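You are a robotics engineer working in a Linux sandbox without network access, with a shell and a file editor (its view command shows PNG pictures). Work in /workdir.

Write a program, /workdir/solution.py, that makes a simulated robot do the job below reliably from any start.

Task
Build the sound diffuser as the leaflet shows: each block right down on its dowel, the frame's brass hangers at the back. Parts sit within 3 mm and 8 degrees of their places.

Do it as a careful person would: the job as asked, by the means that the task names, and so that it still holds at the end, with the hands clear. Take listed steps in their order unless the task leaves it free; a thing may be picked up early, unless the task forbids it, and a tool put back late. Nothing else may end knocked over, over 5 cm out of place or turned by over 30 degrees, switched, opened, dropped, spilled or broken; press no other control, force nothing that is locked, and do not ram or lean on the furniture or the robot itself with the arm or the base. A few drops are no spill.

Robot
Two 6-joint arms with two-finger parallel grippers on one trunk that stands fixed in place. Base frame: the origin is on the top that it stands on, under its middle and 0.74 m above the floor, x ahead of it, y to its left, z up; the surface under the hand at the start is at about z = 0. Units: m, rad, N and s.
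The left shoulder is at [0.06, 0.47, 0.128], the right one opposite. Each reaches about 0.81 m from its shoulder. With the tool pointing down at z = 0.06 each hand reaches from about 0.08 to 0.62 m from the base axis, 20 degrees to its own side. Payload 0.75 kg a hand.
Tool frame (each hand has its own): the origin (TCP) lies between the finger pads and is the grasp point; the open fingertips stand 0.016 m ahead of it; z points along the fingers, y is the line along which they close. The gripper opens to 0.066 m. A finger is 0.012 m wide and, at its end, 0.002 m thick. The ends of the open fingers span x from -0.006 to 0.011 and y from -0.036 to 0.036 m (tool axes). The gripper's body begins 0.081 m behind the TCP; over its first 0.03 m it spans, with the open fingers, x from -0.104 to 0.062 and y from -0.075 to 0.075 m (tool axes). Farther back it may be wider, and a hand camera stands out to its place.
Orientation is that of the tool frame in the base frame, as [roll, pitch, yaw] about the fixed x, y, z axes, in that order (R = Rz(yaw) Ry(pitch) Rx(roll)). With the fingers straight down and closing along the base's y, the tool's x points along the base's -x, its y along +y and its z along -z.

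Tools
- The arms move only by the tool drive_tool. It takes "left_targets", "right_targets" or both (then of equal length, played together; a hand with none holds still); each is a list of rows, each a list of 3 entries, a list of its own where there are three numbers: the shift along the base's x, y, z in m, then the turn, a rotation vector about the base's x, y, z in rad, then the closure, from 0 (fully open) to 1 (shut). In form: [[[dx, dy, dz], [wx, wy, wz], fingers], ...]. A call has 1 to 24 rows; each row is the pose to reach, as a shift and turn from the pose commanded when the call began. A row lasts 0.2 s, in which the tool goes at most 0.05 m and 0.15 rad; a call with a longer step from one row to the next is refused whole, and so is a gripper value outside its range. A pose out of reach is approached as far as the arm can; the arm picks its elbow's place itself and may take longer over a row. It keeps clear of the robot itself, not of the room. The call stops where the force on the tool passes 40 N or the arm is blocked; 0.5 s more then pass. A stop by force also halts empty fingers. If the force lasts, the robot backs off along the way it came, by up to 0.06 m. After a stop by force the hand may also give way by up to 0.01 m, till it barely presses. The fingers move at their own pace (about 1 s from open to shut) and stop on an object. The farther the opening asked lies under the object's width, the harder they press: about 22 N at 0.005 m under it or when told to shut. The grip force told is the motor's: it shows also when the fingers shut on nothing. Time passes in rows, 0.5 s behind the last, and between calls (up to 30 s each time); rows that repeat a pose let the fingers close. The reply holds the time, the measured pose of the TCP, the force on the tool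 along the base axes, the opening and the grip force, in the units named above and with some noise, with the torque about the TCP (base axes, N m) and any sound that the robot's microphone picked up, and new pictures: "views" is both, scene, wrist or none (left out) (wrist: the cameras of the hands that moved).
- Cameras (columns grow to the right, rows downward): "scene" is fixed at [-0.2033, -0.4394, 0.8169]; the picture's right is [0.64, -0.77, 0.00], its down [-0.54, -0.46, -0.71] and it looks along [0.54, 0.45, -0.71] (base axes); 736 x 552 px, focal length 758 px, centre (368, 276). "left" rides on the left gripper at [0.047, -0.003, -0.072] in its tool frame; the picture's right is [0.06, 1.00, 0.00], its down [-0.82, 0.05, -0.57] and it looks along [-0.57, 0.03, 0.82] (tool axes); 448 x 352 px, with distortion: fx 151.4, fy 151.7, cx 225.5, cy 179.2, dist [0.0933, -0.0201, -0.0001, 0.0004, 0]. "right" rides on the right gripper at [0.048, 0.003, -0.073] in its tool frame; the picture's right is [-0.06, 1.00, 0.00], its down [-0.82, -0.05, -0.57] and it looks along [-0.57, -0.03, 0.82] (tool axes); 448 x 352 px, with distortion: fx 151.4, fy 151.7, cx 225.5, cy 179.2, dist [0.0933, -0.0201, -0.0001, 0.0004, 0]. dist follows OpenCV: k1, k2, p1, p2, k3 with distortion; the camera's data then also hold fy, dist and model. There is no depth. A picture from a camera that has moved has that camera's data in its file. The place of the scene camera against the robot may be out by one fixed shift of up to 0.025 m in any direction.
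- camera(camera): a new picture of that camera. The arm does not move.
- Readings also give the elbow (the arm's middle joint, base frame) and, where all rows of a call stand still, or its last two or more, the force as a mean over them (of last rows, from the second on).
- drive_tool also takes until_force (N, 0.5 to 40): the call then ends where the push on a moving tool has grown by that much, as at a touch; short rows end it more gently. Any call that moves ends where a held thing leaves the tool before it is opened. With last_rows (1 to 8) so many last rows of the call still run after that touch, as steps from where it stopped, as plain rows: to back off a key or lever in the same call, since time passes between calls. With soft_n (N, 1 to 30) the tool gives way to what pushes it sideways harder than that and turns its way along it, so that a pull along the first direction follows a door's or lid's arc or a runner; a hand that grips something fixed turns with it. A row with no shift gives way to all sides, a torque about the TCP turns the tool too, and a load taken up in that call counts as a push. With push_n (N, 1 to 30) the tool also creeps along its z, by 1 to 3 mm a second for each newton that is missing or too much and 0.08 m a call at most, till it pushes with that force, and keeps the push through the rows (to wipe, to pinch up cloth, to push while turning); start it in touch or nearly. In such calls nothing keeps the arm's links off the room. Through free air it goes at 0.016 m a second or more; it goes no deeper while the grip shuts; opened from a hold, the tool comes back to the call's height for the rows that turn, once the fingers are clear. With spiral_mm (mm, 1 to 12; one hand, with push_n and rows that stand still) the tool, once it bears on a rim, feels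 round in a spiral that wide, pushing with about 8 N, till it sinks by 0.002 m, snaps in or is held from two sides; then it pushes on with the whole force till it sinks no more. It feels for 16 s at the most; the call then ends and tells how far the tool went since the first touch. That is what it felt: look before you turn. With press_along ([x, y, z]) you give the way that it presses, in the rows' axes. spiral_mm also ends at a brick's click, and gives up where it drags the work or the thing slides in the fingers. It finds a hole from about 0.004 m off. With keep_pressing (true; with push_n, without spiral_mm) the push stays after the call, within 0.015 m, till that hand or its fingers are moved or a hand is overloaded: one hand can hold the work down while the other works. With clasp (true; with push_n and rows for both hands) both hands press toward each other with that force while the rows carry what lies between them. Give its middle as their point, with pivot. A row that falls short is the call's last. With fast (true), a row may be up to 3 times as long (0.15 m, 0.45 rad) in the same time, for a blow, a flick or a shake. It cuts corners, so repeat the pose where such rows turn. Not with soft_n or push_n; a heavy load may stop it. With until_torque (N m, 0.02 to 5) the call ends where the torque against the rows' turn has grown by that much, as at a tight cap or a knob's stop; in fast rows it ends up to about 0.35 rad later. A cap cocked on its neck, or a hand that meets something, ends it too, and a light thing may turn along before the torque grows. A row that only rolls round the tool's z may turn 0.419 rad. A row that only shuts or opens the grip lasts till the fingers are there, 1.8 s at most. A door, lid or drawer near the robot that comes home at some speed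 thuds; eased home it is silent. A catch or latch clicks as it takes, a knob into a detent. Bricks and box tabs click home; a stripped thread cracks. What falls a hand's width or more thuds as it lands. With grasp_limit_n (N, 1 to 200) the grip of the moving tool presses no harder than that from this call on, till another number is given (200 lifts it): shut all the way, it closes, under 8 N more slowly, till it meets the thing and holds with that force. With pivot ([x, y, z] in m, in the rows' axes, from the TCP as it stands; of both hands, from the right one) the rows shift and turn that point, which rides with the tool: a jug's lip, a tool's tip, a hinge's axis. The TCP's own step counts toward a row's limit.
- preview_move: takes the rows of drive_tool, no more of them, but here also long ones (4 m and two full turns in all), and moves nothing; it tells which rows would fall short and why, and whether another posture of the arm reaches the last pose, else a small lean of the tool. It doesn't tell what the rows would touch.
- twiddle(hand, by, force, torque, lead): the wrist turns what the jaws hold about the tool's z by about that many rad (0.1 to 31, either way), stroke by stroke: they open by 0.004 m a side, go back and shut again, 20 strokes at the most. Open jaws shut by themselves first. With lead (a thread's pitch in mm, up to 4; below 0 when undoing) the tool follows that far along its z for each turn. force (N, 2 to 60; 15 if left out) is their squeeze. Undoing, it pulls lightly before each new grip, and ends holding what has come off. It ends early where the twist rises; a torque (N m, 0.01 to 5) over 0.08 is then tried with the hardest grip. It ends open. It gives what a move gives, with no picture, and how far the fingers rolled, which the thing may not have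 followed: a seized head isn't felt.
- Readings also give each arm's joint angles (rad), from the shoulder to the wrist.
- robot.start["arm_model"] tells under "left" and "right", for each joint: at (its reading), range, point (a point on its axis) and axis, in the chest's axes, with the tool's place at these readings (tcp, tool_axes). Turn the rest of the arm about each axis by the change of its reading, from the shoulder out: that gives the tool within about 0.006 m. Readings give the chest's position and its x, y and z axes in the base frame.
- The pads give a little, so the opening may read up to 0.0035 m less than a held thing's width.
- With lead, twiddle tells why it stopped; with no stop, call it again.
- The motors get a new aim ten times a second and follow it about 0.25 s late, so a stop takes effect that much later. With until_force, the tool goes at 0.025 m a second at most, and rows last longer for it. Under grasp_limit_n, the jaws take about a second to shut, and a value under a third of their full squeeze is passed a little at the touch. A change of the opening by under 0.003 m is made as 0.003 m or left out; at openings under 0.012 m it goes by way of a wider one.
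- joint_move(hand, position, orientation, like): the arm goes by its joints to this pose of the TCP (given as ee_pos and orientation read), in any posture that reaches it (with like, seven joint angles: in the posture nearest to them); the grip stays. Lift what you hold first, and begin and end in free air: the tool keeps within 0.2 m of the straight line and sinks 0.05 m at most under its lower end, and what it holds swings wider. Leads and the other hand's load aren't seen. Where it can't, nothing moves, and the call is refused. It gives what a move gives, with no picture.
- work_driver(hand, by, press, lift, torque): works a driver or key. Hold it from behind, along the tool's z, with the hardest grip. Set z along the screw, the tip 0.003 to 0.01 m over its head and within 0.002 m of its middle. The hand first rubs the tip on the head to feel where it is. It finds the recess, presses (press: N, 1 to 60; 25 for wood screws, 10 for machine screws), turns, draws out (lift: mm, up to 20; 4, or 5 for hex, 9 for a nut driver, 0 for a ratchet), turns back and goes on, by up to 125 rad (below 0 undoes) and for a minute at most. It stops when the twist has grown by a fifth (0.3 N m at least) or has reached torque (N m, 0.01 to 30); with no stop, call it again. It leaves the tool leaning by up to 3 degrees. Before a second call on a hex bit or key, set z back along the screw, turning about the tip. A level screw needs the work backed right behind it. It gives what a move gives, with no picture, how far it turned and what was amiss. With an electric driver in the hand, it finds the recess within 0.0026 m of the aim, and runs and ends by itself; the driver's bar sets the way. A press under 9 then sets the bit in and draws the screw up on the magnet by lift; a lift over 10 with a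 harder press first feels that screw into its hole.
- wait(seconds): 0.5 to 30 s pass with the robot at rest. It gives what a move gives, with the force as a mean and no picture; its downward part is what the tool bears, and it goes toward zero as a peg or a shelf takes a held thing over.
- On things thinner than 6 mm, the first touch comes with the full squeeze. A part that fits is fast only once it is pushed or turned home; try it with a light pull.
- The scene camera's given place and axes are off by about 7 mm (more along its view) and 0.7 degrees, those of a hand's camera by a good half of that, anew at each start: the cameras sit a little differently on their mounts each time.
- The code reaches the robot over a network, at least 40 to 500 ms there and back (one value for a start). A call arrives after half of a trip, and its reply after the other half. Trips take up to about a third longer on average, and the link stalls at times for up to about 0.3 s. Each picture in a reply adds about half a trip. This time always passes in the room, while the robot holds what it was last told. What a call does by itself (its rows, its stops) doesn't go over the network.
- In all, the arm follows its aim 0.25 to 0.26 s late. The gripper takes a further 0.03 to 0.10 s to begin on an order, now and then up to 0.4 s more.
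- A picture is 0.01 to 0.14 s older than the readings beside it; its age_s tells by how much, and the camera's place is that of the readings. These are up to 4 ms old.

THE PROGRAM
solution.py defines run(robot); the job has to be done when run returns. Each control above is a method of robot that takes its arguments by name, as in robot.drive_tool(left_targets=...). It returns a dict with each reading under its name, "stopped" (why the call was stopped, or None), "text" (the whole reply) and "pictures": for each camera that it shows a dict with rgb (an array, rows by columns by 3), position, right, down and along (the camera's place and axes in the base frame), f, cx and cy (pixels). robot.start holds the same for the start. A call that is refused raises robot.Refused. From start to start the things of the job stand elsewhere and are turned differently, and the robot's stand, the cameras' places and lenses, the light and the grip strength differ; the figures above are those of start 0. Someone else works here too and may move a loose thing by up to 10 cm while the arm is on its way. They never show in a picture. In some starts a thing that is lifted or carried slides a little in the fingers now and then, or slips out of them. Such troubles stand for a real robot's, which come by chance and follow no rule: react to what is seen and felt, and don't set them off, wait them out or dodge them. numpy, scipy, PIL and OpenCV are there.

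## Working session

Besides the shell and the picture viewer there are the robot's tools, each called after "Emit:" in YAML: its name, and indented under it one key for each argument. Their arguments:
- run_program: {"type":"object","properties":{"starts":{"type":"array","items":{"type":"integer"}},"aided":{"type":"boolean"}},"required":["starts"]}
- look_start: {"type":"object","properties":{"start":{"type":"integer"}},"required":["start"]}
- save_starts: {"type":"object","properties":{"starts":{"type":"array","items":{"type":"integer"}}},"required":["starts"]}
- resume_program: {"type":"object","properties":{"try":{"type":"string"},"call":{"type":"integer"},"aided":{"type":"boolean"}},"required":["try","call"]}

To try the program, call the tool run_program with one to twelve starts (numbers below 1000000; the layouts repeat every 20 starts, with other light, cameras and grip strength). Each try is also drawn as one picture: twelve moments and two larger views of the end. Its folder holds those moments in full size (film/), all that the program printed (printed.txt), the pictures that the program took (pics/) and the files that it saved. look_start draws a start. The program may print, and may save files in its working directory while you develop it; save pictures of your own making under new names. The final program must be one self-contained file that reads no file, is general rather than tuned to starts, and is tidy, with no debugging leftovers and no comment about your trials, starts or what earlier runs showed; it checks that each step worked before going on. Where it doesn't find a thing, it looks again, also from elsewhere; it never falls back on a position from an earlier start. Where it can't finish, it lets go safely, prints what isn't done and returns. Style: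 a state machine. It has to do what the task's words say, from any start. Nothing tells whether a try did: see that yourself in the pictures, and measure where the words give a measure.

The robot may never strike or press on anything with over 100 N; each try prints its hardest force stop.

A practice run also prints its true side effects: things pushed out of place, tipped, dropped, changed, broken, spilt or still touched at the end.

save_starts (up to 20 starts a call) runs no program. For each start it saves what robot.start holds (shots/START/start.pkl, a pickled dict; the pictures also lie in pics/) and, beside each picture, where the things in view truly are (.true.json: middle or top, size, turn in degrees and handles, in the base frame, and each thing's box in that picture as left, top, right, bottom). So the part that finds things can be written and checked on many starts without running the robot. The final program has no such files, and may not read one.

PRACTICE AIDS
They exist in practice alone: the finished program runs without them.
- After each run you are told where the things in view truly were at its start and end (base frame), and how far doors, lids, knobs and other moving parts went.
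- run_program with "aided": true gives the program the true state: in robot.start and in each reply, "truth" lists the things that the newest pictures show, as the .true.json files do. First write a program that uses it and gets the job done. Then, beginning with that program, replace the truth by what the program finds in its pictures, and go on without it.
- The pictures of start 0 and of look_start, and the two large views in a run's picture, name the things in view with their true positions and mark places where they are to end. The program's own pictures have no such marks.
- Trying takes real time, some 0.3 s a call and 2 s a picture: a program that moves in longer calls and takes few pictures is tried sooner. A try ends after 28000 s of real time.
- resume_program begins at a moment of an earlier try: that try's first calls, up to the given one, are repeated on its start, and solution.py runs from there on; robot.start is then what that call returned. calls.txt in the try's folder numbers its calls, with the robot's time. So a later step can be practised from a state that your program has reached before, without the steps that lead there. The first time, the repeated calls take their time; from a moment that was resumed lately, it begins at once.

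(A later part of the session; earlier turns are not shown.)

```bash
cd /workdir && cat src/50_search.py
```

```text
# ---------------------------------------------------------------- searching

def upright_poses(places, z, yaws):
    """A stack of upright poses: each of the places at each of the yaws."""
    poses = np.tile(np.array([upright(0, 0, z, yaw) for yaw in yaws]), (len(places), 1, 1))
    poses[:, :2, 3] = np.repeat(places, len(yaws), axis=0)
    return poses


def grid(middle, reach, step):
    offsets = np.arange(-reach, reach + step / 2, step)
    return np.stack(np.meshgrid(offsets, offsets), -1).reshape(-1, 2) + middle[:2]


def ratings(thing, poses, picture, blur, others=()):
    """How well the picture's colours and edges agree with a thing at each of many poses (0 to 1)."""
    (points, directions, faces), (spots, normals, colours) = thing.marks()
    eye, result = picture.camera[:3, 3], np.zeros(len(poses))

    def shown(marks, pixels, inside):
        clear = cast(others, eye, marks.reshape(-1, 3))[0].reshape(inside.shape) > 1 if others else True
        return inside & clear & (picture.at(picture.covered, pixels) == 0)

    for first in range(0, len(poses), 2000):
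        index = np.arange(first, min(first + 2000, len(poses)))
        axes, places = poses[index, :3, :3].transpose(0, 2, 1), poses[index, None, :3, 3]
        local_eye = (eye - places) @ poses[index, :3, :3]
        marks = spots @ axes + places
        pixels, inside = picture.project(marks)
        facing = np.maximum(0, (unit(local_eye - spots) * normals).sum(-1) - 0.1)
        weights = facing * shown(marks, pixels, inside)
        colour = (weights * picture.at(picture.colours, pixels, colours)).sum(1) / (
            0.8 * weights.sum(1) + 0.2 * facing.sum(1) + 1e-6)
        good = colour > 0.5
        marks = points @ axes[good] + places[good]
        pixels, inside, across = picture.across(marks, directions @ axes[good])
        facing = (((local_eye[good] - points)[:, :, None] * faces).sum(-1) > 0).any(-1)
        weights = facing & shown(marks, pixels, inside)
        edge = (weights * picture.strength(pixels, across, blur)).sum(1) / (
            0.7 * weights.sum(1) + 0.3 * facing.sum(1) + 1e-6)
        result[index[good]] = colour[good] * edge
    return result


def polished(thing, start, picture, others, steps):
    """Climbs from a pose to the best rated one near it, by ever smaller random steps."""
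    random, rating = np.random.default_rng(0), 0.0
    for scale, blur in ((1.0, 1.8), (0.7, 1.5), (0.4, 1.1), (0.2, 1.0)):
        moves = np.r_[np.zeros((1, 6)), random.normal(size=(200, 6)) @ steps * scale]
        poses = np.tile(start, (len(moves), 1, 1))
        poses[:, :3, :3] = Rotation.from_rotvec(moves[:, 3:]).as_matrix() @ start[:3, :3]
        poses[:, :3, 3] += moves[:, :3]
        rated = ratings(thing, poses, picture, blur, others)
        start, rating = poses[rated.argmax()], rated.max()
    return start, rating


def on_dowels(start, picture):
    """Moves a pose of the bare frame till its dowels lie on the small light spots near them."""
    feet = np.array([cell_place(cell) + UP * 0.011 for cell in CELLS])
    firmness = np.diag(1 / spread(0.02, 0.06))
    for reach in (9, 9, 7, 5, 4, 3):
        points = carry(start, feet)
        pixels, inside = picture.project(points)
        offsets = picture.spots() - pixels[:, None]
        offsets = offsets[np.arange(len(feet)), length(offsets).argmin(1)]
        weights = inside * np.exp(-(length(offsets) / reach) ** 2)
        slopes = np.stack([picture.project(carry(nudged(start, step * 1e-5), feet))[0] - pixels
                           for step in np.eye(6)], -1) * 1e5
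        start = nudged(start, np.linalg.lstsq(np.r_[(slopes * weights[:, None, None]).reshape(-1, 6), firmness],
                                              np.r_[(offsets * weights[:, None]).ravel(), np.zeros(6)], rcond=None)[0])
    return start


def best_poses(poses, rated, count, apart, least):
    """The best rated poses that lie apart from each other."""
    rated, best = rated.copy(), []
    while len(best) < count and len(rated) and rated.max() > least:
        best.append(poses[rated.argmax()])
        rated[length(poses[:, :3, 3] - best[-1][:3, 3]) < apart] = 0
    return best


def find_fingers(model, arm, picture):
    """Finds where the camera sits on the hand from the outline of the open fingers."""
    picture.camera = arm.camera
    points, directions = finger_lines(arm)
    sideways, deep = np.arange(-0.009, 0.0091, 0.001), np.arange(-0.021, 0.0211, 0.0015)
    shifts = np.array(list(itertools.product(sideways, sideways, deep))) @ arm.mount[:3, :3].T
    pixels, _, normals = picture.across(points - (shifts @ arm.pose[:3, :3].T)[:, None], directions)
    arm.mount = nudged(arm.mount, np.r_[shifts[picture.strength(pixels, normals, 1.8).mean(1).argmax()], 0, 0, 0])
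    model.confirm(arm, picture, arm, 1.5)


def frame_sightings(frame, picture, middle, reach, yaws, others):
    """The poses near the given place at which the picture may show the frame, the best first."""
    poses = upright_poses(grid(middle, reach, 0.006), 0, yaws)
    starts = best_poses(poses, ratings(frame, poses, picture, 2.5, others), 5, 0.02, 0.05)
    steps = np.diag(spread((0.004, 0.004, 0.009), 0.04))
    found = [polished(frame, start, picture, others, steps) for start in starts]
    found = [seen for seen, rating in sorted(found, key=lambda item: -item[1])[:3] if rating > 0.25]
    return found if frame.seated else found + [on_dowels(seen, picture) for seen in found]


def hanger_votes(frame, picture):
    """How much brass the picture shows behind the frame's +y side and behind its -y side."""
    patch = np.array(list(itertools.product(np.arange(0.055, 0.095, 0.002), np.arange(0.074, 0.1, 0.002), [0.003])))
    votes = []
    for side in (1, -1):
        pixels, inside = picture.project(carry(frame.pose, np.r_[patch * (1, side, 1), patch * (-1, side, 1)]))
        votes.append((picture.at(picture.brass, pixels) * inside).mean())
    return np.array(votes)


def find_leaflet(model, picture):
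    """Finds the foot of the leaflet, which leans on its stand behind the frame, and enters it as an obstacle."""
    xs = np.arange(0.115, 0.4, 0.004) + model.frame.place[0]
    ys = np.arange(-0.4, 0.4, 0.01) + model.frame.place[1]
    pixels, inside = picture.project(np.stack([*np.meshgrid(xs, ys), np.zeros((len(ys), len(xs)))], -1))
    white = cv2.blur(picture.at(picture.paper, pixels) * inside, (5, 1)) > 0.55
    feet = np.c_[xs[white.argmax(1)], ys][white.any(1)]
    best = feet[:0]
    for a, b in itertools.combinations(feet[::3], 2):
        slope = (b[0] - a[0]) / (b[1] - a[1])
        near = feet[abs(feet[:, 0] - a[0] - slope * (feet[:, 1] - a[1])) < 0.008]
        best = near if len(near) > len(best) and abs(slope) < 0.5 else best
    if len(best) >= 12:
        line, middle = np.polyfit(best[:, 1], best[:, 0], 1), (best[0, 1] + best[-1, 1]) / 2
        half = max(0.21, 0.42 - (best[-1, 1] - best[0, 1]) / 2)
        foot = upright(np.polyval(line, middle), middle, 0, -np.arctan(line[0])) @ pose(turn((0, 30 * DEG, 0)))
        model.fixtures.append(Fixture(foot @ pose(None, (0.045, 0, 0)), box(0.05, half, 0, 0.3)))
    return len(best) >= 12


def overlapping(block, at, others):
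    """Whether a block at this pose would stand in another thing."""
    points = carry(at, np.array([(x, y, block.length * z) for x in (-0.014, 0, 0.014) for y in (-0.014, 0, 0.014)
                                 for z in (0.2, 0.5, 0.8)]))
    return any(distance(points, other.pose, other.boxes) < 0 for other in others)


def standing_sightings(kind, picture, middle, reach, others):
    """The poses near the given place at which the picture may show an upright block, with ratings."""
    block, places = Block(kind), grid(middle, reach, 0.005)
    tops = np.c_[places, np.full(len(places), TRAY_Z + block.length)]
    pixels, keep = picture.project(tops)
    keep &= (picture.at(picture.colours, pixels, kind) > 0.5) & (picture.at(picture.covered, pixels) == 0)
    keep &= cast(others, picture.camera[:3, 3], tops)[0] > 1
    poses = upright_poses(places[keep], TRAY_Z, np.arange(6) * 15 * DEG)
    starts = best_poses(poses, ratings(block, poses, picture, 1.8, others), 8, 0.02, 0.2)
    steps = np.diag(spread((0.003, 0.003, 0.002), (0, 0, 0.1)))
    return [(*polished(block, start, picture, others, steps), kind) for start in starts]


def find_frame(model, arm, picture, yaws):
    """Looks for the frame round where it should be, or ahead of the camera. Gives whether it is found."""
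    frame, saved, best = model.frame, model.saved(), (0.72, None)
    new = frame.local is None
    middle = arm.camera[:3, 3] + (0.06, 0, 0) if new else frame.place
    others = [block for block in model.things[1:] if block.parent is not frame]
    for seen in frame_sightings(frame, picture, middle, 0.13, yaws, others):
        if new:
            model.put(frame, None, upright(*seen[:2, 3], 0, yaw_of(seen)), spread((0, 0, 2e-4), (1e-4, 1e-4, 0)))
        if new or arm.registered:
            model.loosen(frame, spread((0.1, 0.1, 0), (0, 0, 1)))
        model.sight(arm, frame, seen)
        best = max(best, (model.confirm(arm, picture, frame, 2.5), model.saved()), key=lambda item: item[0])
        model.restore(saved)
        model.aim(arm, picture)
    if best[1]:
        model.restore(best[1])
        arm.registered = True
    return best[1] is not None


def find_near(model, arm, picture, thing, leeway):
    """Looks for a thing that has shifted a little; the leeway is in its parent's axes. Gives whether it has found
    a pose that fits plainly better than the present one."""
    saved, before = model.saved(), model.support(arm, picture, thing)
    others = [other for other in model.things if other not in thing.parts]
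    axes = np.eye(3) if thing.parent is None else thing.parent.pose[:3, :3]
    seen = polished(thing, thing.pose, picture, others, thing.steps(leeway) @ np.kron(np.eye(2), axes.T))[0]
    model.loosen(thing, 2 * leeway)
    model.sight(arm, thing, seen)
    found = model.confirm(arm, picture, thing, 2.5) > SURE and model.support(arm, picture, thing) > 1.1 * before + 1.5
    if not found:
        model.restore(saved)
    return found


def find_standing(model, arm, picture, middle, reach):
    """Looks for the lost blocks as upright ones, the plainest first. Gives the blocks that it found."""
    found = []
    for least in (0.6, 0.45, 0.35):
        model.aim(arm, picture)
        kinds = {block.kind for block in model.lost}
        others = model.things + model.fixtures
        sightings = [each for kind in kinds for each in standing_sightings(kind, picture, middle, reach, others)]
        for seen, rating, kind in sorted(sightings, key=lambda item: -item[1]):
            block = next((block for block in model.lost if block.kind == kind), None)
            if rating < least or block is None or overlapping(block, seen, model.things + model.fixtures):
                continue
            saved = model.saved()
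            model.put(block, None, upright(*seen[:2, 3], TRAY_Z, yaw_of(seen)),
                      spread((0.03, 0.03, 0.0015), (0.002, 0.002, 0.1)))
            model.sight(arm, block, seen)
            if model.confirm(arm, picture, block, 2.0) > 0.68:
                found.append(block)
            else:
                model.restore(saved)
    return found


def flat_turns():
    """The rotations of a block that stands or lies flat."""
    return ([turn(UP * yaw * DEG) for yaw in range(0, 90, 15)]
            + [turn(UP * yaw * DEG) @ turn((0, np.pi / 2, 0)) for yaw in range(0, 180, 12)])


def tilted_turns():
    """The rotations of a block that leans on something."""
    return [turn(UP * yaw) @ turn((0, tilt * DEG, 0)) @ turn(UP * (roll * DEG - yaw * (tilt < 30)))
            for tilt, count in ((18, 6), (36, 12), (54, 16), (72, 18), (90, 18))
            for yaw in np.arange(count) * 2 * np.pi / count for roll in (0, 22.5, 45, 67.5)
            if tilt < 90 or roll and yaw < np.pi]


def resting_poses(block, room, middle, reach):
    """Poses of a block that has come to rest near a place: flat ones all over, tilted ones near other things."""
    step, rim = 0.005, 12
    count = round(reach / step) + rim
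    places = grid(middle, count * step, step).reshape(2 * count + 1, -1, 2)
    relief = np.maximum(room.heights(places.reshape(-1, 2)), TRAY_Z / 2).reshape(places.shape[:2])
    near = np.ones((2 * round(block.length / 2 / step) + 5,) * 2)
    uneven = cv2.dilate(relief, near) - cv2.erode(relief, near) > 0.008
    rows, columns = np.mgrid[rim:len(places) - rim, rim:len(places) - rim].reshape(2, -1)
    core = np.array([HALF, HALF, block.length / 2]) - 0.004
    skin = lattice(*[(-half, half, round(half / 0.004) + 1) for half in core])
    skin, poses = skin[(abs(skin) > core - 1e-6).any(1)], []
    for rotations, keep in ((flat_turns(), slice(None)), (tilted_turns(), uneven[rows, columns])):
        row, column = rows[keep], columns[keep]
        for rotation in rotations:
            points = skin @ rotation.T
            x, y = np.round(points[:, :2] / step).astype(int).T
            z = (relief[row[:, None] + y, column[:, None] + x] - points[:, 2]).max(1, initial=0) + 0.004
            poses.append(np.tile(pose(rotation), (len(z), 1, 1)))
            poses[-1][:, :3, 3] = np.c_[places[row, column], z] - rotation[:, 2] * block.length / 2
    return np.concatenate(poses)


def fallen_sightings(model, picture, kind, middle, reach):
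    """The poses near the given place at which the picture may show a block in any position, the best first."""
    block, others, eye = Block(kind), model.things + model.fixtures, picture.camera[:3, 3]
    poses = resting_poses(block, Room(model), middle, reach)
    for share in (0.5, 0.15, 0.85):
        points = poses[:, :3, 3] + poses[:, :3, 2] * block.length * share
        pixels, keep = picture.project(points)
        keep &= picture.at(picture.colours, pixels, kind) > 0.5
        if share == 0.5:
            keep &= picture.at(picture.covered, pixels) == 0
            owners = cast(others, eye, points[keep])[1]
            keep[keep] = np.array([other.colour != kind for other in others] + [True])[owners]
        poses = poses[keep]
    poses = poses[np.argsort(-ratings(block, poses, picture, 2.2))[:3000]]
    rated, starts = ratings(block, poses, picture, 2.2, others), []
    for _ in range(10):
        if rated.max(initial=0) > 0.2:
            starts.append(poses[rated.argmax()])
            ends = [poses[:, :3, 3] + poses[:, :3, 2] * block.length * share for share in (0, 1)]
            rated[sum(length(end - end[rated.argmax()]) for end in ends) < 0.02] = 0
    found = []
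    for seen in starts:
        for size in (1.0, 0.5):
            seen, rating = polished(block, seen, picture, others, size * np.diag(spread(0.003, 0.08)))
        if not overlapping(block, seen, others):
            found.append((seen, rating))
    return sorted(found, key=lambda item: -item[1])


def suspects(model, picture, kind):
    """The places at which a picture from above may show a lost block of a kind, the likeliest first."""
    places = []
    for seen, rating in fallen_sightings(model, picture, kind, picture.camera[:3, 3] + (0.06, 0, 0), 0.15):
        place = carry(seen, UP * LENGTHS[kind] / 2)
        if rating > 0.4 and all(length(place - other) > 0.035 for other in places):
            places.append(place)
    return places[:3]


def find_fallen(model, arm, picture, block, place):
    """Looks afresh for a block in any position close to a place. Gives whether it is found."""
    before = model.saved()
    model.lose(block)
    saved, best = model.saved(), (0.68, None)
    model.aim(arm, picture)
    for seen, _ in fallen_sightings(model, picture, block.kind, place, 0.035)[:5]:
        model.put(block, None, seen, spread(0.005, 0.08))
        best = max(best, (model.confirm(arm, picture, block, 2.5), model.saved()), key=lambda item: item[0])
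        model.restore(saved)
    model.restore(best[1] or before)
    return best[1] is not None


def shows_hole(model, picture, end):
    """Whether the picture shows a hole in the end of a block at this pose; None if that end doesn't show."""
    eye, angles = picture.camera[:3, 3], np.arange(12) * np.pi / 6
    circle = np.c_[np.cos(angles), np.sin(angles), 0 * angles]
    middles = lattice((-0.002, 0.002, 3), (-0.002, 0.002, 3), (0, 0, 1))
    points = carry(end, middles[:, None] + np.r_[circle * 0.0015, circle * 0.0075]).reshape(-1, 3)
    pixels, shown = picture.project(points)
    shown &= (cast(model.things, eye, points)[0] > 0.99) & (picture.at(picture.covered, pixels) == 0)
    slant = unit(eye - end[:3, 3]) @ -end[:3, 2]
    if not shown.all() or slant * 2 * DOWEL_RADIUS * picture.focal[0] / length(eye - end[:3, 3]) < 3:
        return None
    light = picture.at(picture.rgb, pixels).sum(1).reshape(len(middles), 2, -1)
    return (light[:, 0].mean(1) < 0.75 * np.percentile(light[:, 1], 25, axis=1)).any()
```

```bash
cd /workdir && cat src/60_room.py src/70_body.py
```

```text
# ---------------------------------------------------------------- planning

WIDE, LOOSE = 0.048, 0.045              # the least opening to take a block, and that to let it go
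HOVER = 0.022                           # the room under a block or the fingertips before they go down
# Points in tool axes on the gripper's body, the box on its back, the camera and the wrist.
PALM = np.vstack([lattice((-0.104, 0.062, 9), (-0.075, 0.075, 8), (-0.111, -0.081, 2)),
                  carry(pose(turn((0, 25 * DEG, 0)), (-0.0825, 0, -0.105)),
                        lattice((-0.028, 0.02, 3), (-0.024, 0.024, 3), (-0.04, 0, 4))),
                  carry(pose(turn((0, -35 * DEG, 0)), (0.047, 0, -0.072)),
                        lattice((-0.014, 0.014, 3), (-0.014, 0.014, 3), (-0.02, 0.004, 2))),
                  lattice((-0.04, 0.04, 3), (-0.04, 0.04, 3), (-0.24, -0.15, 3))])


def hand_points(opening):
    """Points on the outside of a hand in tool axes: the wedges of the fingers, then the rest."""
    fingers = np.vstack([
        lattice((-0.006 - 0.37 * back, 0.011 + 0.2 * back, 3), (0, 0.003 + 0.38 * back + 1.5 * back ** 2, 2),
                (0, 0, 1)) + (0, opening / 2, 0.0175 - back)
        for back in (0, 0.005, 0.01, 0.016, 0.023, 0.03, 0.04, 0.052, 0.066, 0.08, 0.095)])
    return np.vstack([fingers, fingers * (1, -1, 1), PALM])


def block_points(block, held):
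    """Points on a held block in tool axes."""
    return carry(held, lattice((-HALF, HALF, 4), (-HALF, HALF, 4), (0, block.length, 5)))


def grip(lean, height):
    """A block's pose in tool axes when the hand leans so against it and the pads touch it at that height."""
    axes = pointing(0, lean * DEG)
    return inverse(pose(axes, UP * height - axes @ PAD))


def top_grips(block):
    """The grips that can put a block on a dowel, each with a cost. Deep ones are the cheapest."""
    grips = []
    for lean, depth in itertools.product((0, 8, 15, 22, 30), (0.027, 0.0195, 0.016)):
        tip = min(pointing(0, lean * DEG)[2] @ ((x, 0, 0.0175) - PAD) for x in (-0.002, 0.01))
        if depth < block.length - 0.009:
            grips.append((abs(lean - 15) * 0.05 + (0.027 - depth) * 150, grip(lean, block.length - depth - tip)))
    return grips


def turning_grips(block):
    """Grips from all round, to turn a block over. Deep ones near its middle are the cheapest."""
    aside = max(0.0, block.length / 2 - 0.02)
    grips = [(abs(shift) * 20 + back * 300, pose(None, (0, 0, back)) @ grip(lean, block.length / 2 + shift))
             for lean in range(-180, 180, 10) for shift in {-aside, 0.0, aside} for back in (0.004, 0.01)]
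    return [(cost, held) for cost, held in grips if distance(PALM, held, block.boxes) > 0.01]


def quarter_turns(at):
    """The four poses in which a block fills the same place."""
    return [at @ upright(0, 0, 0, k * np.pi / 2) for k in range(4)]


def backed(tool, height):
    """The tool drawn back upwards, but square to the line along which the fingers close."""
    return pose(None, unit(UP - tool[:3, 1] * tool[2, 1]) * height) @ tool


class Room:
    """The obstacles as they stand now, apart from the things left out."""

    def __init__(self, model, *left_out):
        self.things = [Fixture(thing.pose, *thing.boxes) for thing in model.things + model.fixtures
                       if thing not in left_out and not isinstance(thing.parent, Arm)]
        if model.frame.local is not None and model.frame not in left_out:
            low, high = box(DOWEL_RADIUS, DOWEL_RADIUS, 0, DOWEL)
            self.things.append(Fixture(model.frame.pose, *[(cell_place(cell) + low, cell_place(cell) + high)
                                                           for cell in CELLS]))
        self.radii = np.array([length(abs(np.array(thing.boxes)).max(1)).max() for thing in self.things])
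        self.places = np.array([thing.place for thing in self.things])

    def clearance(self, points, tools, least=0.04, table=True):
        """The least room (up to the given one) round points in tool axes with the tool at each of the poses."""
        for tool in tools:
            moved = carry(tool, points)
            least = min(least, moved[:, 2].min()) if table else least
            for number in np.flatnonzero(length(self.places - tool[:3, 3]) < self.radii + 0.2):
                near = length(moved - self.places[number]) < self.radii[number] + max(least, 0)
                if near.any():
                    least = min(least, distance(moved[near], self.things[number].pose, self.things[number].boxes))
        return least

    def heights(self, places):
        """How high the obstacles stand at these places of the table."""
        sky = np.r_[places.mean(0), 100.0]
        return (1 - np.minimum(cast(self.things, sky, np.c_[places, np.zeros(len(places))])[0], 1)) * sky[2]

    def headroom(self, points, tool, margin):
        """How far the tool has to rise for the points to be above all that lies near them."""
        for rise in np.arange(0, 0.2, 0.005):
            if self.clearance(points, [raised(tool, rise)]) >= margin:
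                return rise
        return 0.2

    def route(self, arm, goal, points, margin=0.02):
        """Paths of postures from the arm's pose to the goal: straight up, across, and straight down."""
        end, best = arm.posture(goal), (-1.0, None)
        if end is None:
            return None
        rises = (0, 0.02, 0.04, 0.06, 0.085, 0.11, 0.14)
        ups, downs = ([arm.line(raised(tool, rise), joints) for rise in rises]
                      for tool, joints in ((arm.pose, arm.joints), (goal, end)))
        ups, downs = ([path for path in paths if path is not None] or [joints[None]]
                      for paths, joints in ((ups, arm.joints), (downs, end)))
        for up, down in sorted(itertools.product(ups, downs), key=lambda both: len(both[0]) + len(both[1])):
            for tuck in (0, 0.25):
                shares = np.linspace(0, 1, int(abs(down[-1] - up[-1]).max() / 0.06) + 3)[:, None]
                swing = up[-1] + shares * (down[-1] - up[-1]) + np.sin(shares * np.pi) * tuck * np.array(
                    [0, -1, 0.3, 0, 0.7, 0])
                if max(map(arm.elbow_out, swing)) > max(arm.bound, arm.elbow_out(swing[0])) + 0.01:
                    continue
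                room = self.clearance(points, [arm.true_chain(joints)[0] for joints in swing])
                if room > best[0]:
                    best = room, [path for path in (up, swing, down[::-1]) if abs(path[-1] - path[0]).max() > 1e-3]
                if room >= margin:
                    return best[1]
        return best[1] if best[0] > 0.004 else None


def access(arm, room, block, at, held, opening, spare=0.0):
    """The cheapest quarter turn in which the arm gets down to a block's pose, and its cost. A plan asks for
    some reach and room to spare."""
    best = None, np.inf
    for quarter, turned in enumerate(quarter_turns(at)):
        tool = turned @ inverse(held)
        if (tool[2, 2] > -0.45 + 10 * spare or abs(tool[2, 1]) > 0.75
                or not FOLDED + spare < arm.stretch(tool) < REACH - spare):
            continue
        clear = room.clearance(hand_points(opening), [backed(tool, rise) for rise in (0, 0.02, 0.05)])
        lowest = carry(tool, PALM)[:, 2].min()
        if clear < 0.001 + 0.35 * spare or lowest < 0.005 + 1.8 * spare:
            continue
        top = raised(tool, 0.055)
        top = raised(top, spare + max(room.headroom(block_points(block, held), top, HOVER),
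                                      room.headroom(hand_points(opening), top, 0.007 + spare)))
        joints = arm.posture(top)
        if (joints is None or arm.stretch(top) > REACH - spare or arm.shuns(tool, top)
                or arm.cramped(arm.line(tool, joints), 30 * spare)):
            continue
        cost = (max(0, 0.01 - clear) * 200 + max(0, 0.03 - lowest) * 80 + max(0, 0.75 + tool[2, 2]) * 8
                + max(0, arm.stretch(top) - 0.54) * 40 + max(0, 0.2 - arm.stretch(tool)) * 100
                + abs(joints[3]) * 0.5 + max(0, 0.4 - joints[4]) * 4 + abs(joints[5]) * 0.3)
        best = min(best, (quarter, cost), key=lambda item: item[1])
    return best


def usable(arm, room, block, at, grips, opening):
    """Those of the grips with which the arm gets down to a block's pose, with that cost added, cheapest first."""
    grips = [(cost + access(arm, room, block, at, held, opening, 0.005)[1], held) for cost, held in grips]
    return sorted([each for each in grips if each[0] < np.inf], key=lambda each: each[0])


def transfers(arm, room, block, start, goal, grips):
    """Those of the grips with which the arm takes the block from one pose to another, cheapest first."""
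    if max(length(at[:3, 3] - arm.shoulder) for at in (start, goal)) > REACH + WRIST:
        return []
    return usable(arm, room, block, start, usable(arm, room, block, goal, grips, LOOSE), WIDE)


def delivering(arm, room, block, goals, grips):
    """Those of the grips with which the arm can put the block down at one of the goals."""
    return [each for each in grips if any(usable(arm, room, block, goal, [each], LOOSE) for goal in goals)]


def resting_places(block, spots):
    """The poses in which a block may be put at free spots: standing, lying, and standing on its head."""
    standing = [spot @ upright(0, 0, 0, yaw) for spot in spots for yaw in (0, np.pi / 4)]
    flat = pose(turn((0, np.pi / 2, 0)), (-block.length / 2, 0, HALF))
    lying = [spot @ upright(0, 0, 0, k * np.pi / 2) @ flat for spot in standing for k in range(4)]
    return standing, lying, [block.flipped(spot) for spot in standing]


def frame_ways(frame):
    """Ways for the tool to lift the frame by its two middle dowels, turn it square with its hangers at the
    back and put it down. Each is a list of poses; those that move it least come first."""
    start, angle = frame.pose, wrapped(-np.pi / 2 - yaw_of(frame.pose))
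    for nearer, spin, side in itertools.product((0, 0.02, 0.04), (angle, angle - np.sign(angle) * 2 * np.pi), (1, -1)):
        axes = pointing(side * np.pi / 2, 0)
        tool = pose(axes, UP * (FLOOR_Z + 0.0125) - axes @ PAD)
        lifted = [upright(start[0, 3] - nearer, start[1, 3], 0.03, yaw_of(start) + spin * share)
                  for share in np.linspace(0, 1, 9)]
        yield [at @ tool for at in [start, raised(start, 0.03)] + lifted]


def passes(frame, cell):
    """The heights at which a block meets something on its way down to a cell. With each comes the offset from
    the dowel that leaves the most room there, and that the taller neighbours allow."""
    offsets, rooms = grid(np.zeros(2), 0.0018, 0.0003), []
    for other, block in frame.seated.items():
        step = np.array([other[1] - cell[1], cell[0] - other[0]])
        if abs(step).max() == 1:
            rooms.append((block.length, np.where(step, PITCH - 2 * HALF - offsets * step, -1).max(1)))
    result = []
    for height in sorted({top for top, _ in rooms}, reverse=True):
        ahead = np.min([room for top, room in rooms if top == height], axis=0)
        squeeze = sum(np.minimum(room + 0.0002, 0) for top, room in rooms if top > height)
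        result.append((height, offsets[(np.minimum(ahead, 0.0026) + 3 * squeeze - 0.2 * length(offsets)).argmax()]))
    return result + [(DOWEL, np.zeros(2))]


class Ground:
    """Where a block may be stood: where pictures have shown the bare table, and where blocks stood at first."""

    def __init__(self):
        self.points = lattice((0.05, 0.6, 56), (-0.8, 0.8, 161), (0, 0, 1)).reshape(56, 161, 3)
        self.bare = np.zeros((56, 161), np.uint8)
        self.stands = []

    def watch(self, picture):
        pixels, shown = picture.project(self.points)
        shown &= (picture.at(picture.covered, pixels) == 0) & (length(self.points - picture.camera[:3, 3]) < 0.45)
        self.bare[shown] = picture.at(picture.table, pixels)[shown] > 0.5

    def extent(self, side):
        """How far the table has been seen to go to one side."""
        return (self.points[0, self.bare.sum(0) >= 5, 1] * side).max(initial=0)

    def spots(self, room, arms):
        """Free places that lie apart from each other. Those with more room and nearer the arms come first."""
        free = cv2.blur(self.bare.astype(np.float32), (9, 9), borderType=cv2.BORDER_CONSTANT) > 0.96
        places = np.vstack([self.points[::2, ::2][free[::2, ::2]]] + self.stands)
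        rooms = np.array([room.clearance(UP[None] * 0.02, [pose(None, place)], 0.09, False) for place in places])
        ways = np.max([abs(length(places - arm.shoulder) - 0.38) for arm in arms], axis=0)
        rated = np.where(rooms > 0.045, 1 + 2 * rooms - ways, 0)
        return best_poses(np.array([pose(None, place) for place in places]), rated, 6, 0.06, 0)


# ---------------------------------------------------------------- driving

class Setback(Exception):
    """A step did not work out."""


class Body:
    """The robot as the job uses it. One arm works at a time; it moves by true poses and keeps the model up to date."""

    def __init__(self, robot):
        self.robot = robot
        self.arms = [Arm(name, robot.start) for name in ("left", "right")]
        self.model = Model(self.arms)
        self.ground = Ground()
        self.picture = None
        self.stopped = None

    @property
    def load(self):
        """The block in the working hand, or None."""
        return next((block for block in self.model.blocks if block.parent is self.arm), None)

    def take_in(self, reply):
        arm = self.arm
        self.model.read(reply)
        self.stopped = reply.get("stopped")
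        if "out of reach" in reply.get("text", ""):
            self.stopped = "out of reach"
            arm.mark_dead_end()
        data = reply.get("pictures", {}).get(arm.name)
        if data:
            first = arm.table is None
            if first:
                arm.table = table_colour(data["rgb"])
            self.picture = Picture(data, arm.table)
            if first:
                find_fingers(self.model, arm, self.picture)
            self.model.aim(arm, self.picture)

    def send(self, commands, look=False):
        """Drives through commanded poses. Gives whether it got to their end without a stop."""
        arm = self.arm
        rows = [arm.command]
        for command in commands:
            step = gap(command, rows[-1])
            parts = int(max(length(step[:3]) / 0.048, length(step[3:]) / 0.145)) + 1
            rows += [nudged(rows[-1], step * (k + 1) / parts) for k in range(parts)]
        for first in range(1, len(rows), 24):
            steps = [gap(row, arm.command) for row in rows[first:first + 24]]
            targets = [[step[:3].tolist(), step[3:].tolist(), arm.closure] for step in steps]
            views = {"views": "wrist"} if look and first + 24 >= len(rows) else {}
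            self.take_in(self.robot.drive_tool(**{arm.name + "_targets": targets}, **views))
            arm.command = nudged(arm.command, steps[-1])
            if self.stopped:
                for each in self.arms:
                    each.halted()
                return False
        return True

    def follow(self, paths, speed=0.04, look=False, free=True):
        """Drives along paths of postures. A free move is one that should touch nothing."""
        arm = self.arm
        arm.way = arm.joints, paths[-1][-1] if paths else arm.joints
        commands = [command for path in paths for command in arm.commands(path, speed)] or [arm.command]
        if not self.send(commands + commands[-1:], look):
            raise Setback("the %s arm was stopped: %s" % (arm.name, self.stopped))
        if self.load and abs(arm.opening - 2 * HALF) > 0.008:
            raise Setback("the block has left the fingers")
        if free and paths:
            arm.learn_trail()
            if arm.miss() > 0.03:
                raise Setback("the %s arm has not arrived" % arm.name)

    def move(self, goal, speed=0.03, **options):
        """Moves the tool straight to the goal."""
        path = self.arm.line(goal, self.arm.joints)
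        if path is None:
            raise Setback("the %s arm does not reach that far" % self.arm.name)
        self.follow([path], speed, **options)

    def travel(self, goal, look=False):
        """Moves the tool to the goal over all obstacles."""
        arm, block = self.arm, self.load
        points = hand_points(max(arm.opening, FULL_OPENING * (1 - arm.closure)))
        if block:
            points = np.vstack([points, block_points(block, block.local)])
        paths = Room(self.model).route(arm, goal, points)
        if paths is None:
            raise Setback("the %s arm finds no way" % arm.name)
        self.follow(paths, look=look)

    def set_opening(self, opening):
        self.arm.closure = 1 - opening / FULL_OPENING
        self.send([self.arm.command_for(self.arm.joints)] * 2)

    def lower_to_touch(self, depth):
        """Lowers the tool by that much at most, till it meets something."""
        arm = self.arm
        rows = [[[0.0, 0.0, -way], [0.0, 0.0, 0.0], arm.closure] for way in np.linspace(0, depth, 13)[1:].tolist()]
        self.take_in(self.robot.drive_tool(**{arm.name + "_targets": rows}, until_force=8))
        arm.halted()

    def park(self, arm):
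        """Takes an arm out of the other one's way, unless it is there."""
        self.arm = arm
        if arm.pose[1, 3] * arm.side < 0.36 or arm.pose[2, 3] < 0.18:
            self.travel(pose(pointing(0, 0), (0.27, 0.42 * arm.side, 0.25)))

    def use(self, arm):
        self.park(self.arms[arm is self.arms[0]])
        self.arm = arm

    def keep_over_table(self):
        """Keeps the working arm from going out past the end of the table, where a wall may be."""
        arm = self.arm
        end = max(self.ground.extent(arm.side), arm.bound + 0.08)
        arm.bound = end - 0.08
        self.model.fixtures.append(Fixture(upright(0.2, (end + 0.04) * arm.side, 0, 0), box(0.5, 0.05, 0, 0.6)))

    def free_at(self, goal, room):
        """Whether the open hand can be at a pose with reach and room to spare."""
        if self.arm.stretch(goal) > REACH - 0.012 or room.clearance(hand_points(FULL_OPENING), [goal]) < 0.018:
            return False
        return self.arm.posture(goal) is not None and not self.arm.shuns(goal)

    def view(self, x, y, z, yaw=0.0, lean=0.0):
        """A pose above the table, or the nearest one at which the hand is free."""
        room, shifts = Room(self.model), lattice((-0.21, 0.21, 29), (-0.21, 0.21, 29), (0, 0.09, 4))
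        for shift in shifts[length(shifts).argsort()]:
            goal = pose(pointing(yaw, lean), shift + (x, y, z))
            if self.free_at(goal, room):
                return goal
        raise Setback("the %s arm gets no view of a place" % self.arm.name)

    def lookout(self, *where):
        """Takes in a picture from above the table."""
        self.travel(self.view(*where), look=True)
        self.watch()
        self.ground.watch(self.picture)

    def gaze(self, target, normal, distances, leans=(0, 20, 35)):
        """Takes in a picture of a point from as nearly along a normal as may be. Gives whether it could."""
        arm, room, views = self.arm, Room(self.model), []
        for yaw, lean, way in itertools.product(np.arange(-6, 6) * 30 * DEG, leans, distances):
            axes = pointing(yaw, lean * DEG)
            goal = pose(axes, target - axes @ (arm.mount[:3, 3] + UP * way))
            eye = target - axes[:, 2] * way
            hidden = cast(self.model.things, eye, target + lattice(*[(-0.012, 0.012, 2)] * 3))[0] < 1 - 0.03 / way
            views.append((axes[:, 2] @ normal + 3 * way + 0.05 * abs(yaw) + hidden.mean(), goal))
        for _, goal in sorted(views, key=lambda view: view[0])[:60]:
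            if self.free_at(goal, room):
                self.travel(goal, look=True)
                self.watch()
                return True
        return False

    def watch(self):
        return self.model.watch(self.arm, self.picture)

    def match(self, thing, *leeways, enough=SURE):
        """The share of a thing's edges that the last picture shows. While that is not enough, the thing is
        looked for within one leeway after another."""
        for leeway in leeways:
            if (thing.match or 0) < enough and find_near(self.model, self.arm, self.picture, thing, leeway):
                self.watch()
        return thing.match or 0

    def sees(self, thing, *leeways, enough=SURE):
        """Takes in the last picture. Gives whether it shows a thing within the leeways of where it should be."""
        self.watch()
        return self.match(thing, *leeways, enough=enough) >= SURE
```

```bash
cd /workdir && sed -n 1,290p src/80_job.py
```

```text
# ---------------------------------------------------------------- the job

SLID = spread((0.001, 0.0003, 0.001), (0.3 * DEG, 1.2 * DEG, 0.5 * DEG))    # how a block may shift in the fingers
PUSHED = spread((0.001, 0.001, 0), (0, 0, 0.4 * DEG))                       # and the frame when it is touched
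ASTRAY = spread((0.004, 0.004, 0), (0, 0, 4 * DEG)), spread(0.003, 6 * DEG)  # and a loose block: flat, or tipped
FEELERS = np.array([(0, 0), (0, 0), (1, 0), (-1, 0), (0, 1), (0, -1)]) * 0.001
BLOCKED = 5.5                   # the push in N at which a block stands on something
PATIENCE = 20                   # setbacks and detours with no block seated, after which the job is given up
DOWEL_SPAN = PITCH + 2 * DOWEL_RADIUS


class Job(Body):
    """The state machine. Each state is a method that gives the next one."""

    def __init__(self, robot):
        super().__init__(robot)
        self.frame = self.model.frame
        self.block = self.held = None   # the block to be taken, with its planned pose in tool axes,
        self.cell = self.spot = None    # and where that goes: to a cell, or else to a pose on the table
        self.quarter = 0                # the quarter turn in which the block is taken or put
        self.last_seen = np.array([0.3, 0.0, 0.0])
        self.fruitless = 0              # setbacks and detours since a block was last seated
        self.fumbles = 0                # setbacks with the block that is in the hand
        self.inspected = False

    def run(self):
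        state = self.survey
        while state and self.fruitless < PATIENCE + 6:
            try:
                state = state()
            except (Setback, self.robot.Refused, ValueError) as trouble:
                print("Setback:", trouble)
                self.fruitless += 1
                self.fumbles += 1
                if state == self.grasp and self.block in self.model.loose:
                    self.arm.mark_dead_end()
                state = self.recover
        self.report()

    # ---- looking round

    def survey(self):
        """Finds the frame with each arm's camera, and with it the arm's errors; then the leaflet and the blocks."""
        for arm in self.arms:
            self.use(arm)
            self.locate_frame()
            x, y = self.frame.place[:2]
            if arm is self.arms[0]:
                self.read_hangers()
                self.lookout(x - 0.02, y + 0.02, 0.2, 0, 25 * DEG)
                find_leaflet(self.model, self.picture)
            self.lookout(x, y + 0.05 * arm.side, 0.2, -arm.side * 70 * DEG, 15 * DEG)
            for ahead, aside in ((-0.03, 0.27), (0.03, 0.23), (0.07, 0.31)):
                self.scan(x + ahead, y + aside * arm.side)
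            self.keep_over_table()
        self.ground.stands = [block.place for block in self.model.loose]
        return self.search

    def locate_frame(self):
        """Looks for the frame from one place after another, at last in every direction."""
        known = self.frame.local is not None
        x, y = self.frame.place[:2] if known else (0.28, 0.07)
        yaw = yaw_of(self.frame.pose) if known else -np.pi / 2
        for widest in (24, 88):
            for ahead, aside in ((0.01, 0.02), (-0.06, 0), (0.07, 0), (0, 0.08), (0, -0.08), (-0.11, 0.03)):
                self.travel(self.view(x + ahead, y + aside * self.arm.side, 0.25), look=True)
                if find_frame(self.model, self.arm, self.picture, yaw + np.arange(-widest, widest + 1, 4) * DEG):
                    self.watch()
                    return
        raise Setback("the frame is not to be seen")

    def read_hangers(self):
        """Looks on which side the bare frame's hangers are."""
        x, y = self.frame.place[:2]
        votes = np.zeros(2)
        for ahead in (0.03, -0.03, 0.09):
            self.lookout(x + ahead, y, 0.22)
            votes += hanger_votes(self.frame, self.picture)
            if abs(votes[1] - votes[0]) > 0.05:
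                break
        if votes[1] > votes[0]:
            self.frame.local = self.frame.local @ upright(0, 0, 0, np.pi)

    def forget_missing(self):
        """Forgets the loose blocks near the hand that the last picture should show and doesn't. Gives them."""
        missing = [block for block in self.model.loose if block.match is not None and block.match < 0.42
                   and length((block.place - self.arm.camera[:3, 3])[:2]) < 0.2]
        for block in missing:
            self.model.lose(block)
        return missing

    def scan(self, x, y):
        """Looks down near a place. Forgets the loose blocks that are gone, and finds those that stand there.
        Doubtful ones get a second look, and so do those of bare wood: a patch of the table may pass for one."""
        self.lookout(x, y, 0.24)
        self.forget_missing()
        picture = self.picture
        found = find_standing(self.model, self.arm, picture, picture.camera[:3, 3] + (0.05, 0, 0), 0.17)
        if found:
            self.watch()
        for block in [block for block in found if block.colour == WOOD or (block.match or 0) < 0.85]:
            self.lookout(*block.place[:2], 0.18)
            if (block.match or 0) < SURE:
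                self.model.lose(block)
        return picture

    def search(self):
        """Looks for lost blocks, first where the last one was seen and then all over the table."""
        border = self.frame.place[1] - 0.06
        places = sorted(itertools.product((0.14, 0.28, 0.4), np.arange(-0.37, 0.5, 0.14)), key=lambda place: (
            length(place - self.last_seen[:2]) + 0.15 * ((place[1] < border) != (self.last_seen[1] < border))))
        first = self.last_seen[:2] - (turn(UP * 2.4 * self.fruitless) @ (0.02, 0, 0))[:2]
        for x, y in [first] + places:
            if not self.model.lost:
                break
            self.use(self.arms[int(y < border)])
            lost, picture = self.model.lost, self.scan(x, y)
            for block in [block for block in lost if block not in self.model.lost]:
                self.examine(block, block.middle)
            for kind in {block.kind for block in self.model.lost}:
                for place in suspects(self.model, picture, kind):
                    for block in [block for block in self.model.lost if block.kind == kind][:1]:
                        self.examine(block, place)
        return self.choose

    def examine(self, block, place):
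        """Looks closely how a block lies at a place. Then checks it from the side, and finds the end with the hole."""
        if not self.gaze(place, UP, (0.17, 0.21, 0.25)):
            return
        if (block.match or 0) < SURE:
            self.model.lose(block)
        if not find_fallen(self.model, self.arm, self.picture, block, place):
            return
        for end in sorted((block.pose, block.flipped(block.pose)), key=lambda end: end[2, 2]):
            if end[2, 2] < 0.3 and self.gaze(end[:3, 3], -end[:3, 2], (0.13, 0.16, 0.2), (20, 35, 50)):
                if (block.match or 0) < 0.72:
                    self.model.lose(block)
                    return
                if self.read_hole(block) is not None:
                    return

    def read_hole(self, block):
        """Swaps a block's ends if the last picture shows that its hole is in the other one. Gives whether it
        had to, or None if the picture shows neither end."""
        for is_top, end in enumerate((block.pose, block.flipped(block.pose))):
            hole = shows_hole(self.model, self.picture, end)
            if hole is not None:
                swap = hole == is_top
                if swap:
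                    self.model.put(block, None, block.flipped(block.pose), spread(0.001, 1 * DEG))
                return swap
        return None

    # ---- turning the frame

    def turn_frame(self):
        """Lifts the bare frame by its two middle dowels and turns it till the hangers are at the back."""
        frame, model = self.frame, self.model
        self.use(min(self.arms, key=lambda arm: length(arm.shoulder - frame.place)))
        arm, room = self.arm, Room(model, frame)
        outline = np.vstack([rectangle(FRAME_OUTER, z, 0.01)[0] for z in (0, RIM_Z)])
        for way in frame_ways(frame):
            held = inverse(way[0]) @ frame.pose
            if arm.traces(way) and room.clearance(np.vstack([carry(held, outline), PALM]), way[1:]) > 0.006:
                break
        else:
            raise Setback("the frame has no room to turn")
        arm.closure = 0.0
        for height in (0.06, 0.02):
            self.travel(raised(frame.pose @ inverse(held), height), look=True)
            if not self.sees(frame, 4 * PUSHED):
                raise Setback("the frame is not where it was")
        self.move(frame.pose @ inverse(held), speed=0.01)
        self.set_opening(0.0)
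        if abs(arm.opening - DOWEL_SPAN) > 0.005:
            raise Setback("the fingers have missed the dowels")
        model.put(frame, arm, held, np.zeros(6))
        for tool in way[1:]:
            self.move(tool, free=False)
        return self.lower_frame

    def lower_frame(self):
        """Puts the frame down where it hangs, and looks how it lies."""
        arm, frame = self.arm, self.frame
        held, flat = frame.local, upright(*frame.place[:2], 0, yaw_of(frame.pose))
        self.model.put(frame, None, flat, spread((0.01, 0.01, 2e-4), (1e-4, 1e-4, 0.05)))
        if abs(arm.opening - DOWEL_SPAN) < 0.005:
            self.move(flat @ inverse(held), speed=0.006, free=False)
        self.set_opening(FULL_OPENING)
        self.move(raised(arm.pose, 0.06), free=False)
        self.locate_frame()
        self.read_hangers()
        self.fruitless += 1
        return self.choose

    # ---- choosing the next move

    def cell_pose(self, cell):
        return self.frame.pose @ pose(None, cell_place(cell))

    def open_cells(self, kind):
        return [cell for cell in CELLS if cell not in self.frame.seated and LEAFLET[cell[0]][cell[1]] == kind]

    def hangers_at_back(self):
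        return abs(wrapped(yaw_of(self.frame.pose) + np.pi / 2)) < 25 * DEG

    def in_frame(self, block):
        """Whether a part of a loose block lies over the inside of the frame."""
        points = block_points(block, inverse(self.frame.pose) @ block.pose)
        return (abs(points[:, :2]) < FRAME_INNER).all(1).any()

    def choose(self):
        """Picks the next move: a block of the leaflet's present step to a cell, or else a detour."""
        kinds = [kind for kind in range(4) if self.open_cells(kind)]
        if self.fruitless >= PATIENCE:
            return self.finish
        if not kinds:
            return self.inspect
        if not self.frame.seated and not self.hangers_at_back():
            return self.turn_frame
        due = [block for block in self.model.loose if block.kind == kinds[0]]
        strays = [block for block in self.model.loose if self.in_frame(block)]
        blocks = strays or due
        if not blocks:
            raise Setback("no %s block is to be seen" % NAMES[kinds[0]])
        if len(strays) < 2 and self.plan_seating([block for block in blocks if block in due]):
            return self.approach
        self.fruitless += 1
        if any(self.plan_detour(block) for block in blocks) or any(self.plan_clearing(block) for block in blocks):
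            return self.approach
        if self.forget_dead_ends():
            return self.choose
        for block in blocks:
            self.last_seen = block.place
            self.model.lose(block)
        raise Setback("no arm gets at the %s block" % NAMES[blocks[0].kind])

    def forget_dead_ends(self):
        """Lets the arms try everything again. Gives whether they had ruled out anything."""
        count = sum(len(arm.dead_ends) for arm in self.arms)
        for arm in self.arms:
            arm.dead_ends.clear()
        return count > 0

    def adopt(self, arm, block, grips, cell, spot):
        """Takes up a plan with the first of the grips, if there is any."""
        if grips:
            self.use(arm)
            self.block, self.held, self.cell, self.spot = block, grips[0][1], cell, spot
        return bool(grips)

    def plan_seating(self, blocks):
        """Plans to take one of the blocks straight to a cell. Each arm begins on its own side."""
        def rank(option):
            arm, block, cell = option
            return ((block.place[1] - self.frame.place[1]) * arm.side < 0, arm is not self.arm,
                    -self.cell_pose(cell)[1, 3] * arm.side, block.place[0])

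        options = [(arm, block, cell) for arm in self.arms for block in blocks for cell in self.open_cells(block.kind)]
        return any(self.adopt(arm, block, transfers(arm, Room(self.model, block), block, block.pose,
                                                    self.cell_pose(cell), top_grips(block)), cell, None)
                   for arm, block, cell in sorted(options, key=rank))

    def plan_detour(self, block, hindered=None):
        """Plans to put a block where an arm can take it a stage further: from its head to its side, from there
        to its foot, and from there to a cell. A block that hinders another only has to get away from that."""
        room = Room(self.model, block)
        spots = [spot for arms in (self.arms, self.arms[:1], self.arms[1:]) for spot in self.ground.spots(room, arms)
                 if not hindered or length(spot[:3, 3] - hindered.middle) > 0.14]
        grips = top_grips(block) if tilt_of(block.pose) < 10 * DEG else turning_grips(block)
        taking = [(arm, usable(arm, room, block, block.pose, grips, WIDE))
                  for arm in sorted(self.arms, key=lambda arm: length(arm.shoulder - block.place))]
        if not any(grips for _, grips in taking):
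            return False
        goals = [self.cell_pose(cell) for cell in self.open_cells(block.kind)]
        for places, next_grips in zip(resting_places(block, spots), (top_grips, turning_grips, turning_grips)):
            onward = [(arm, delivering(arm, room, block, goals, next_grips(block))) for arm in self.arms]
            goals = []
            for spot in places:
                if hindered or any(usable(arm, room, block, spot, grips, WIDE) for arm, grips in onward):
                    goals.append(spot)
                    if any(self.adopt(arm, block, usable(arm, room, block, spot, grips, LOOSE), None, spot)
                           for arm, grips in taking):
                        return True
        return False

    def plan_clearing(self, block):
        """Plans to take away a neighbour that keeps the hands from a block."""
```

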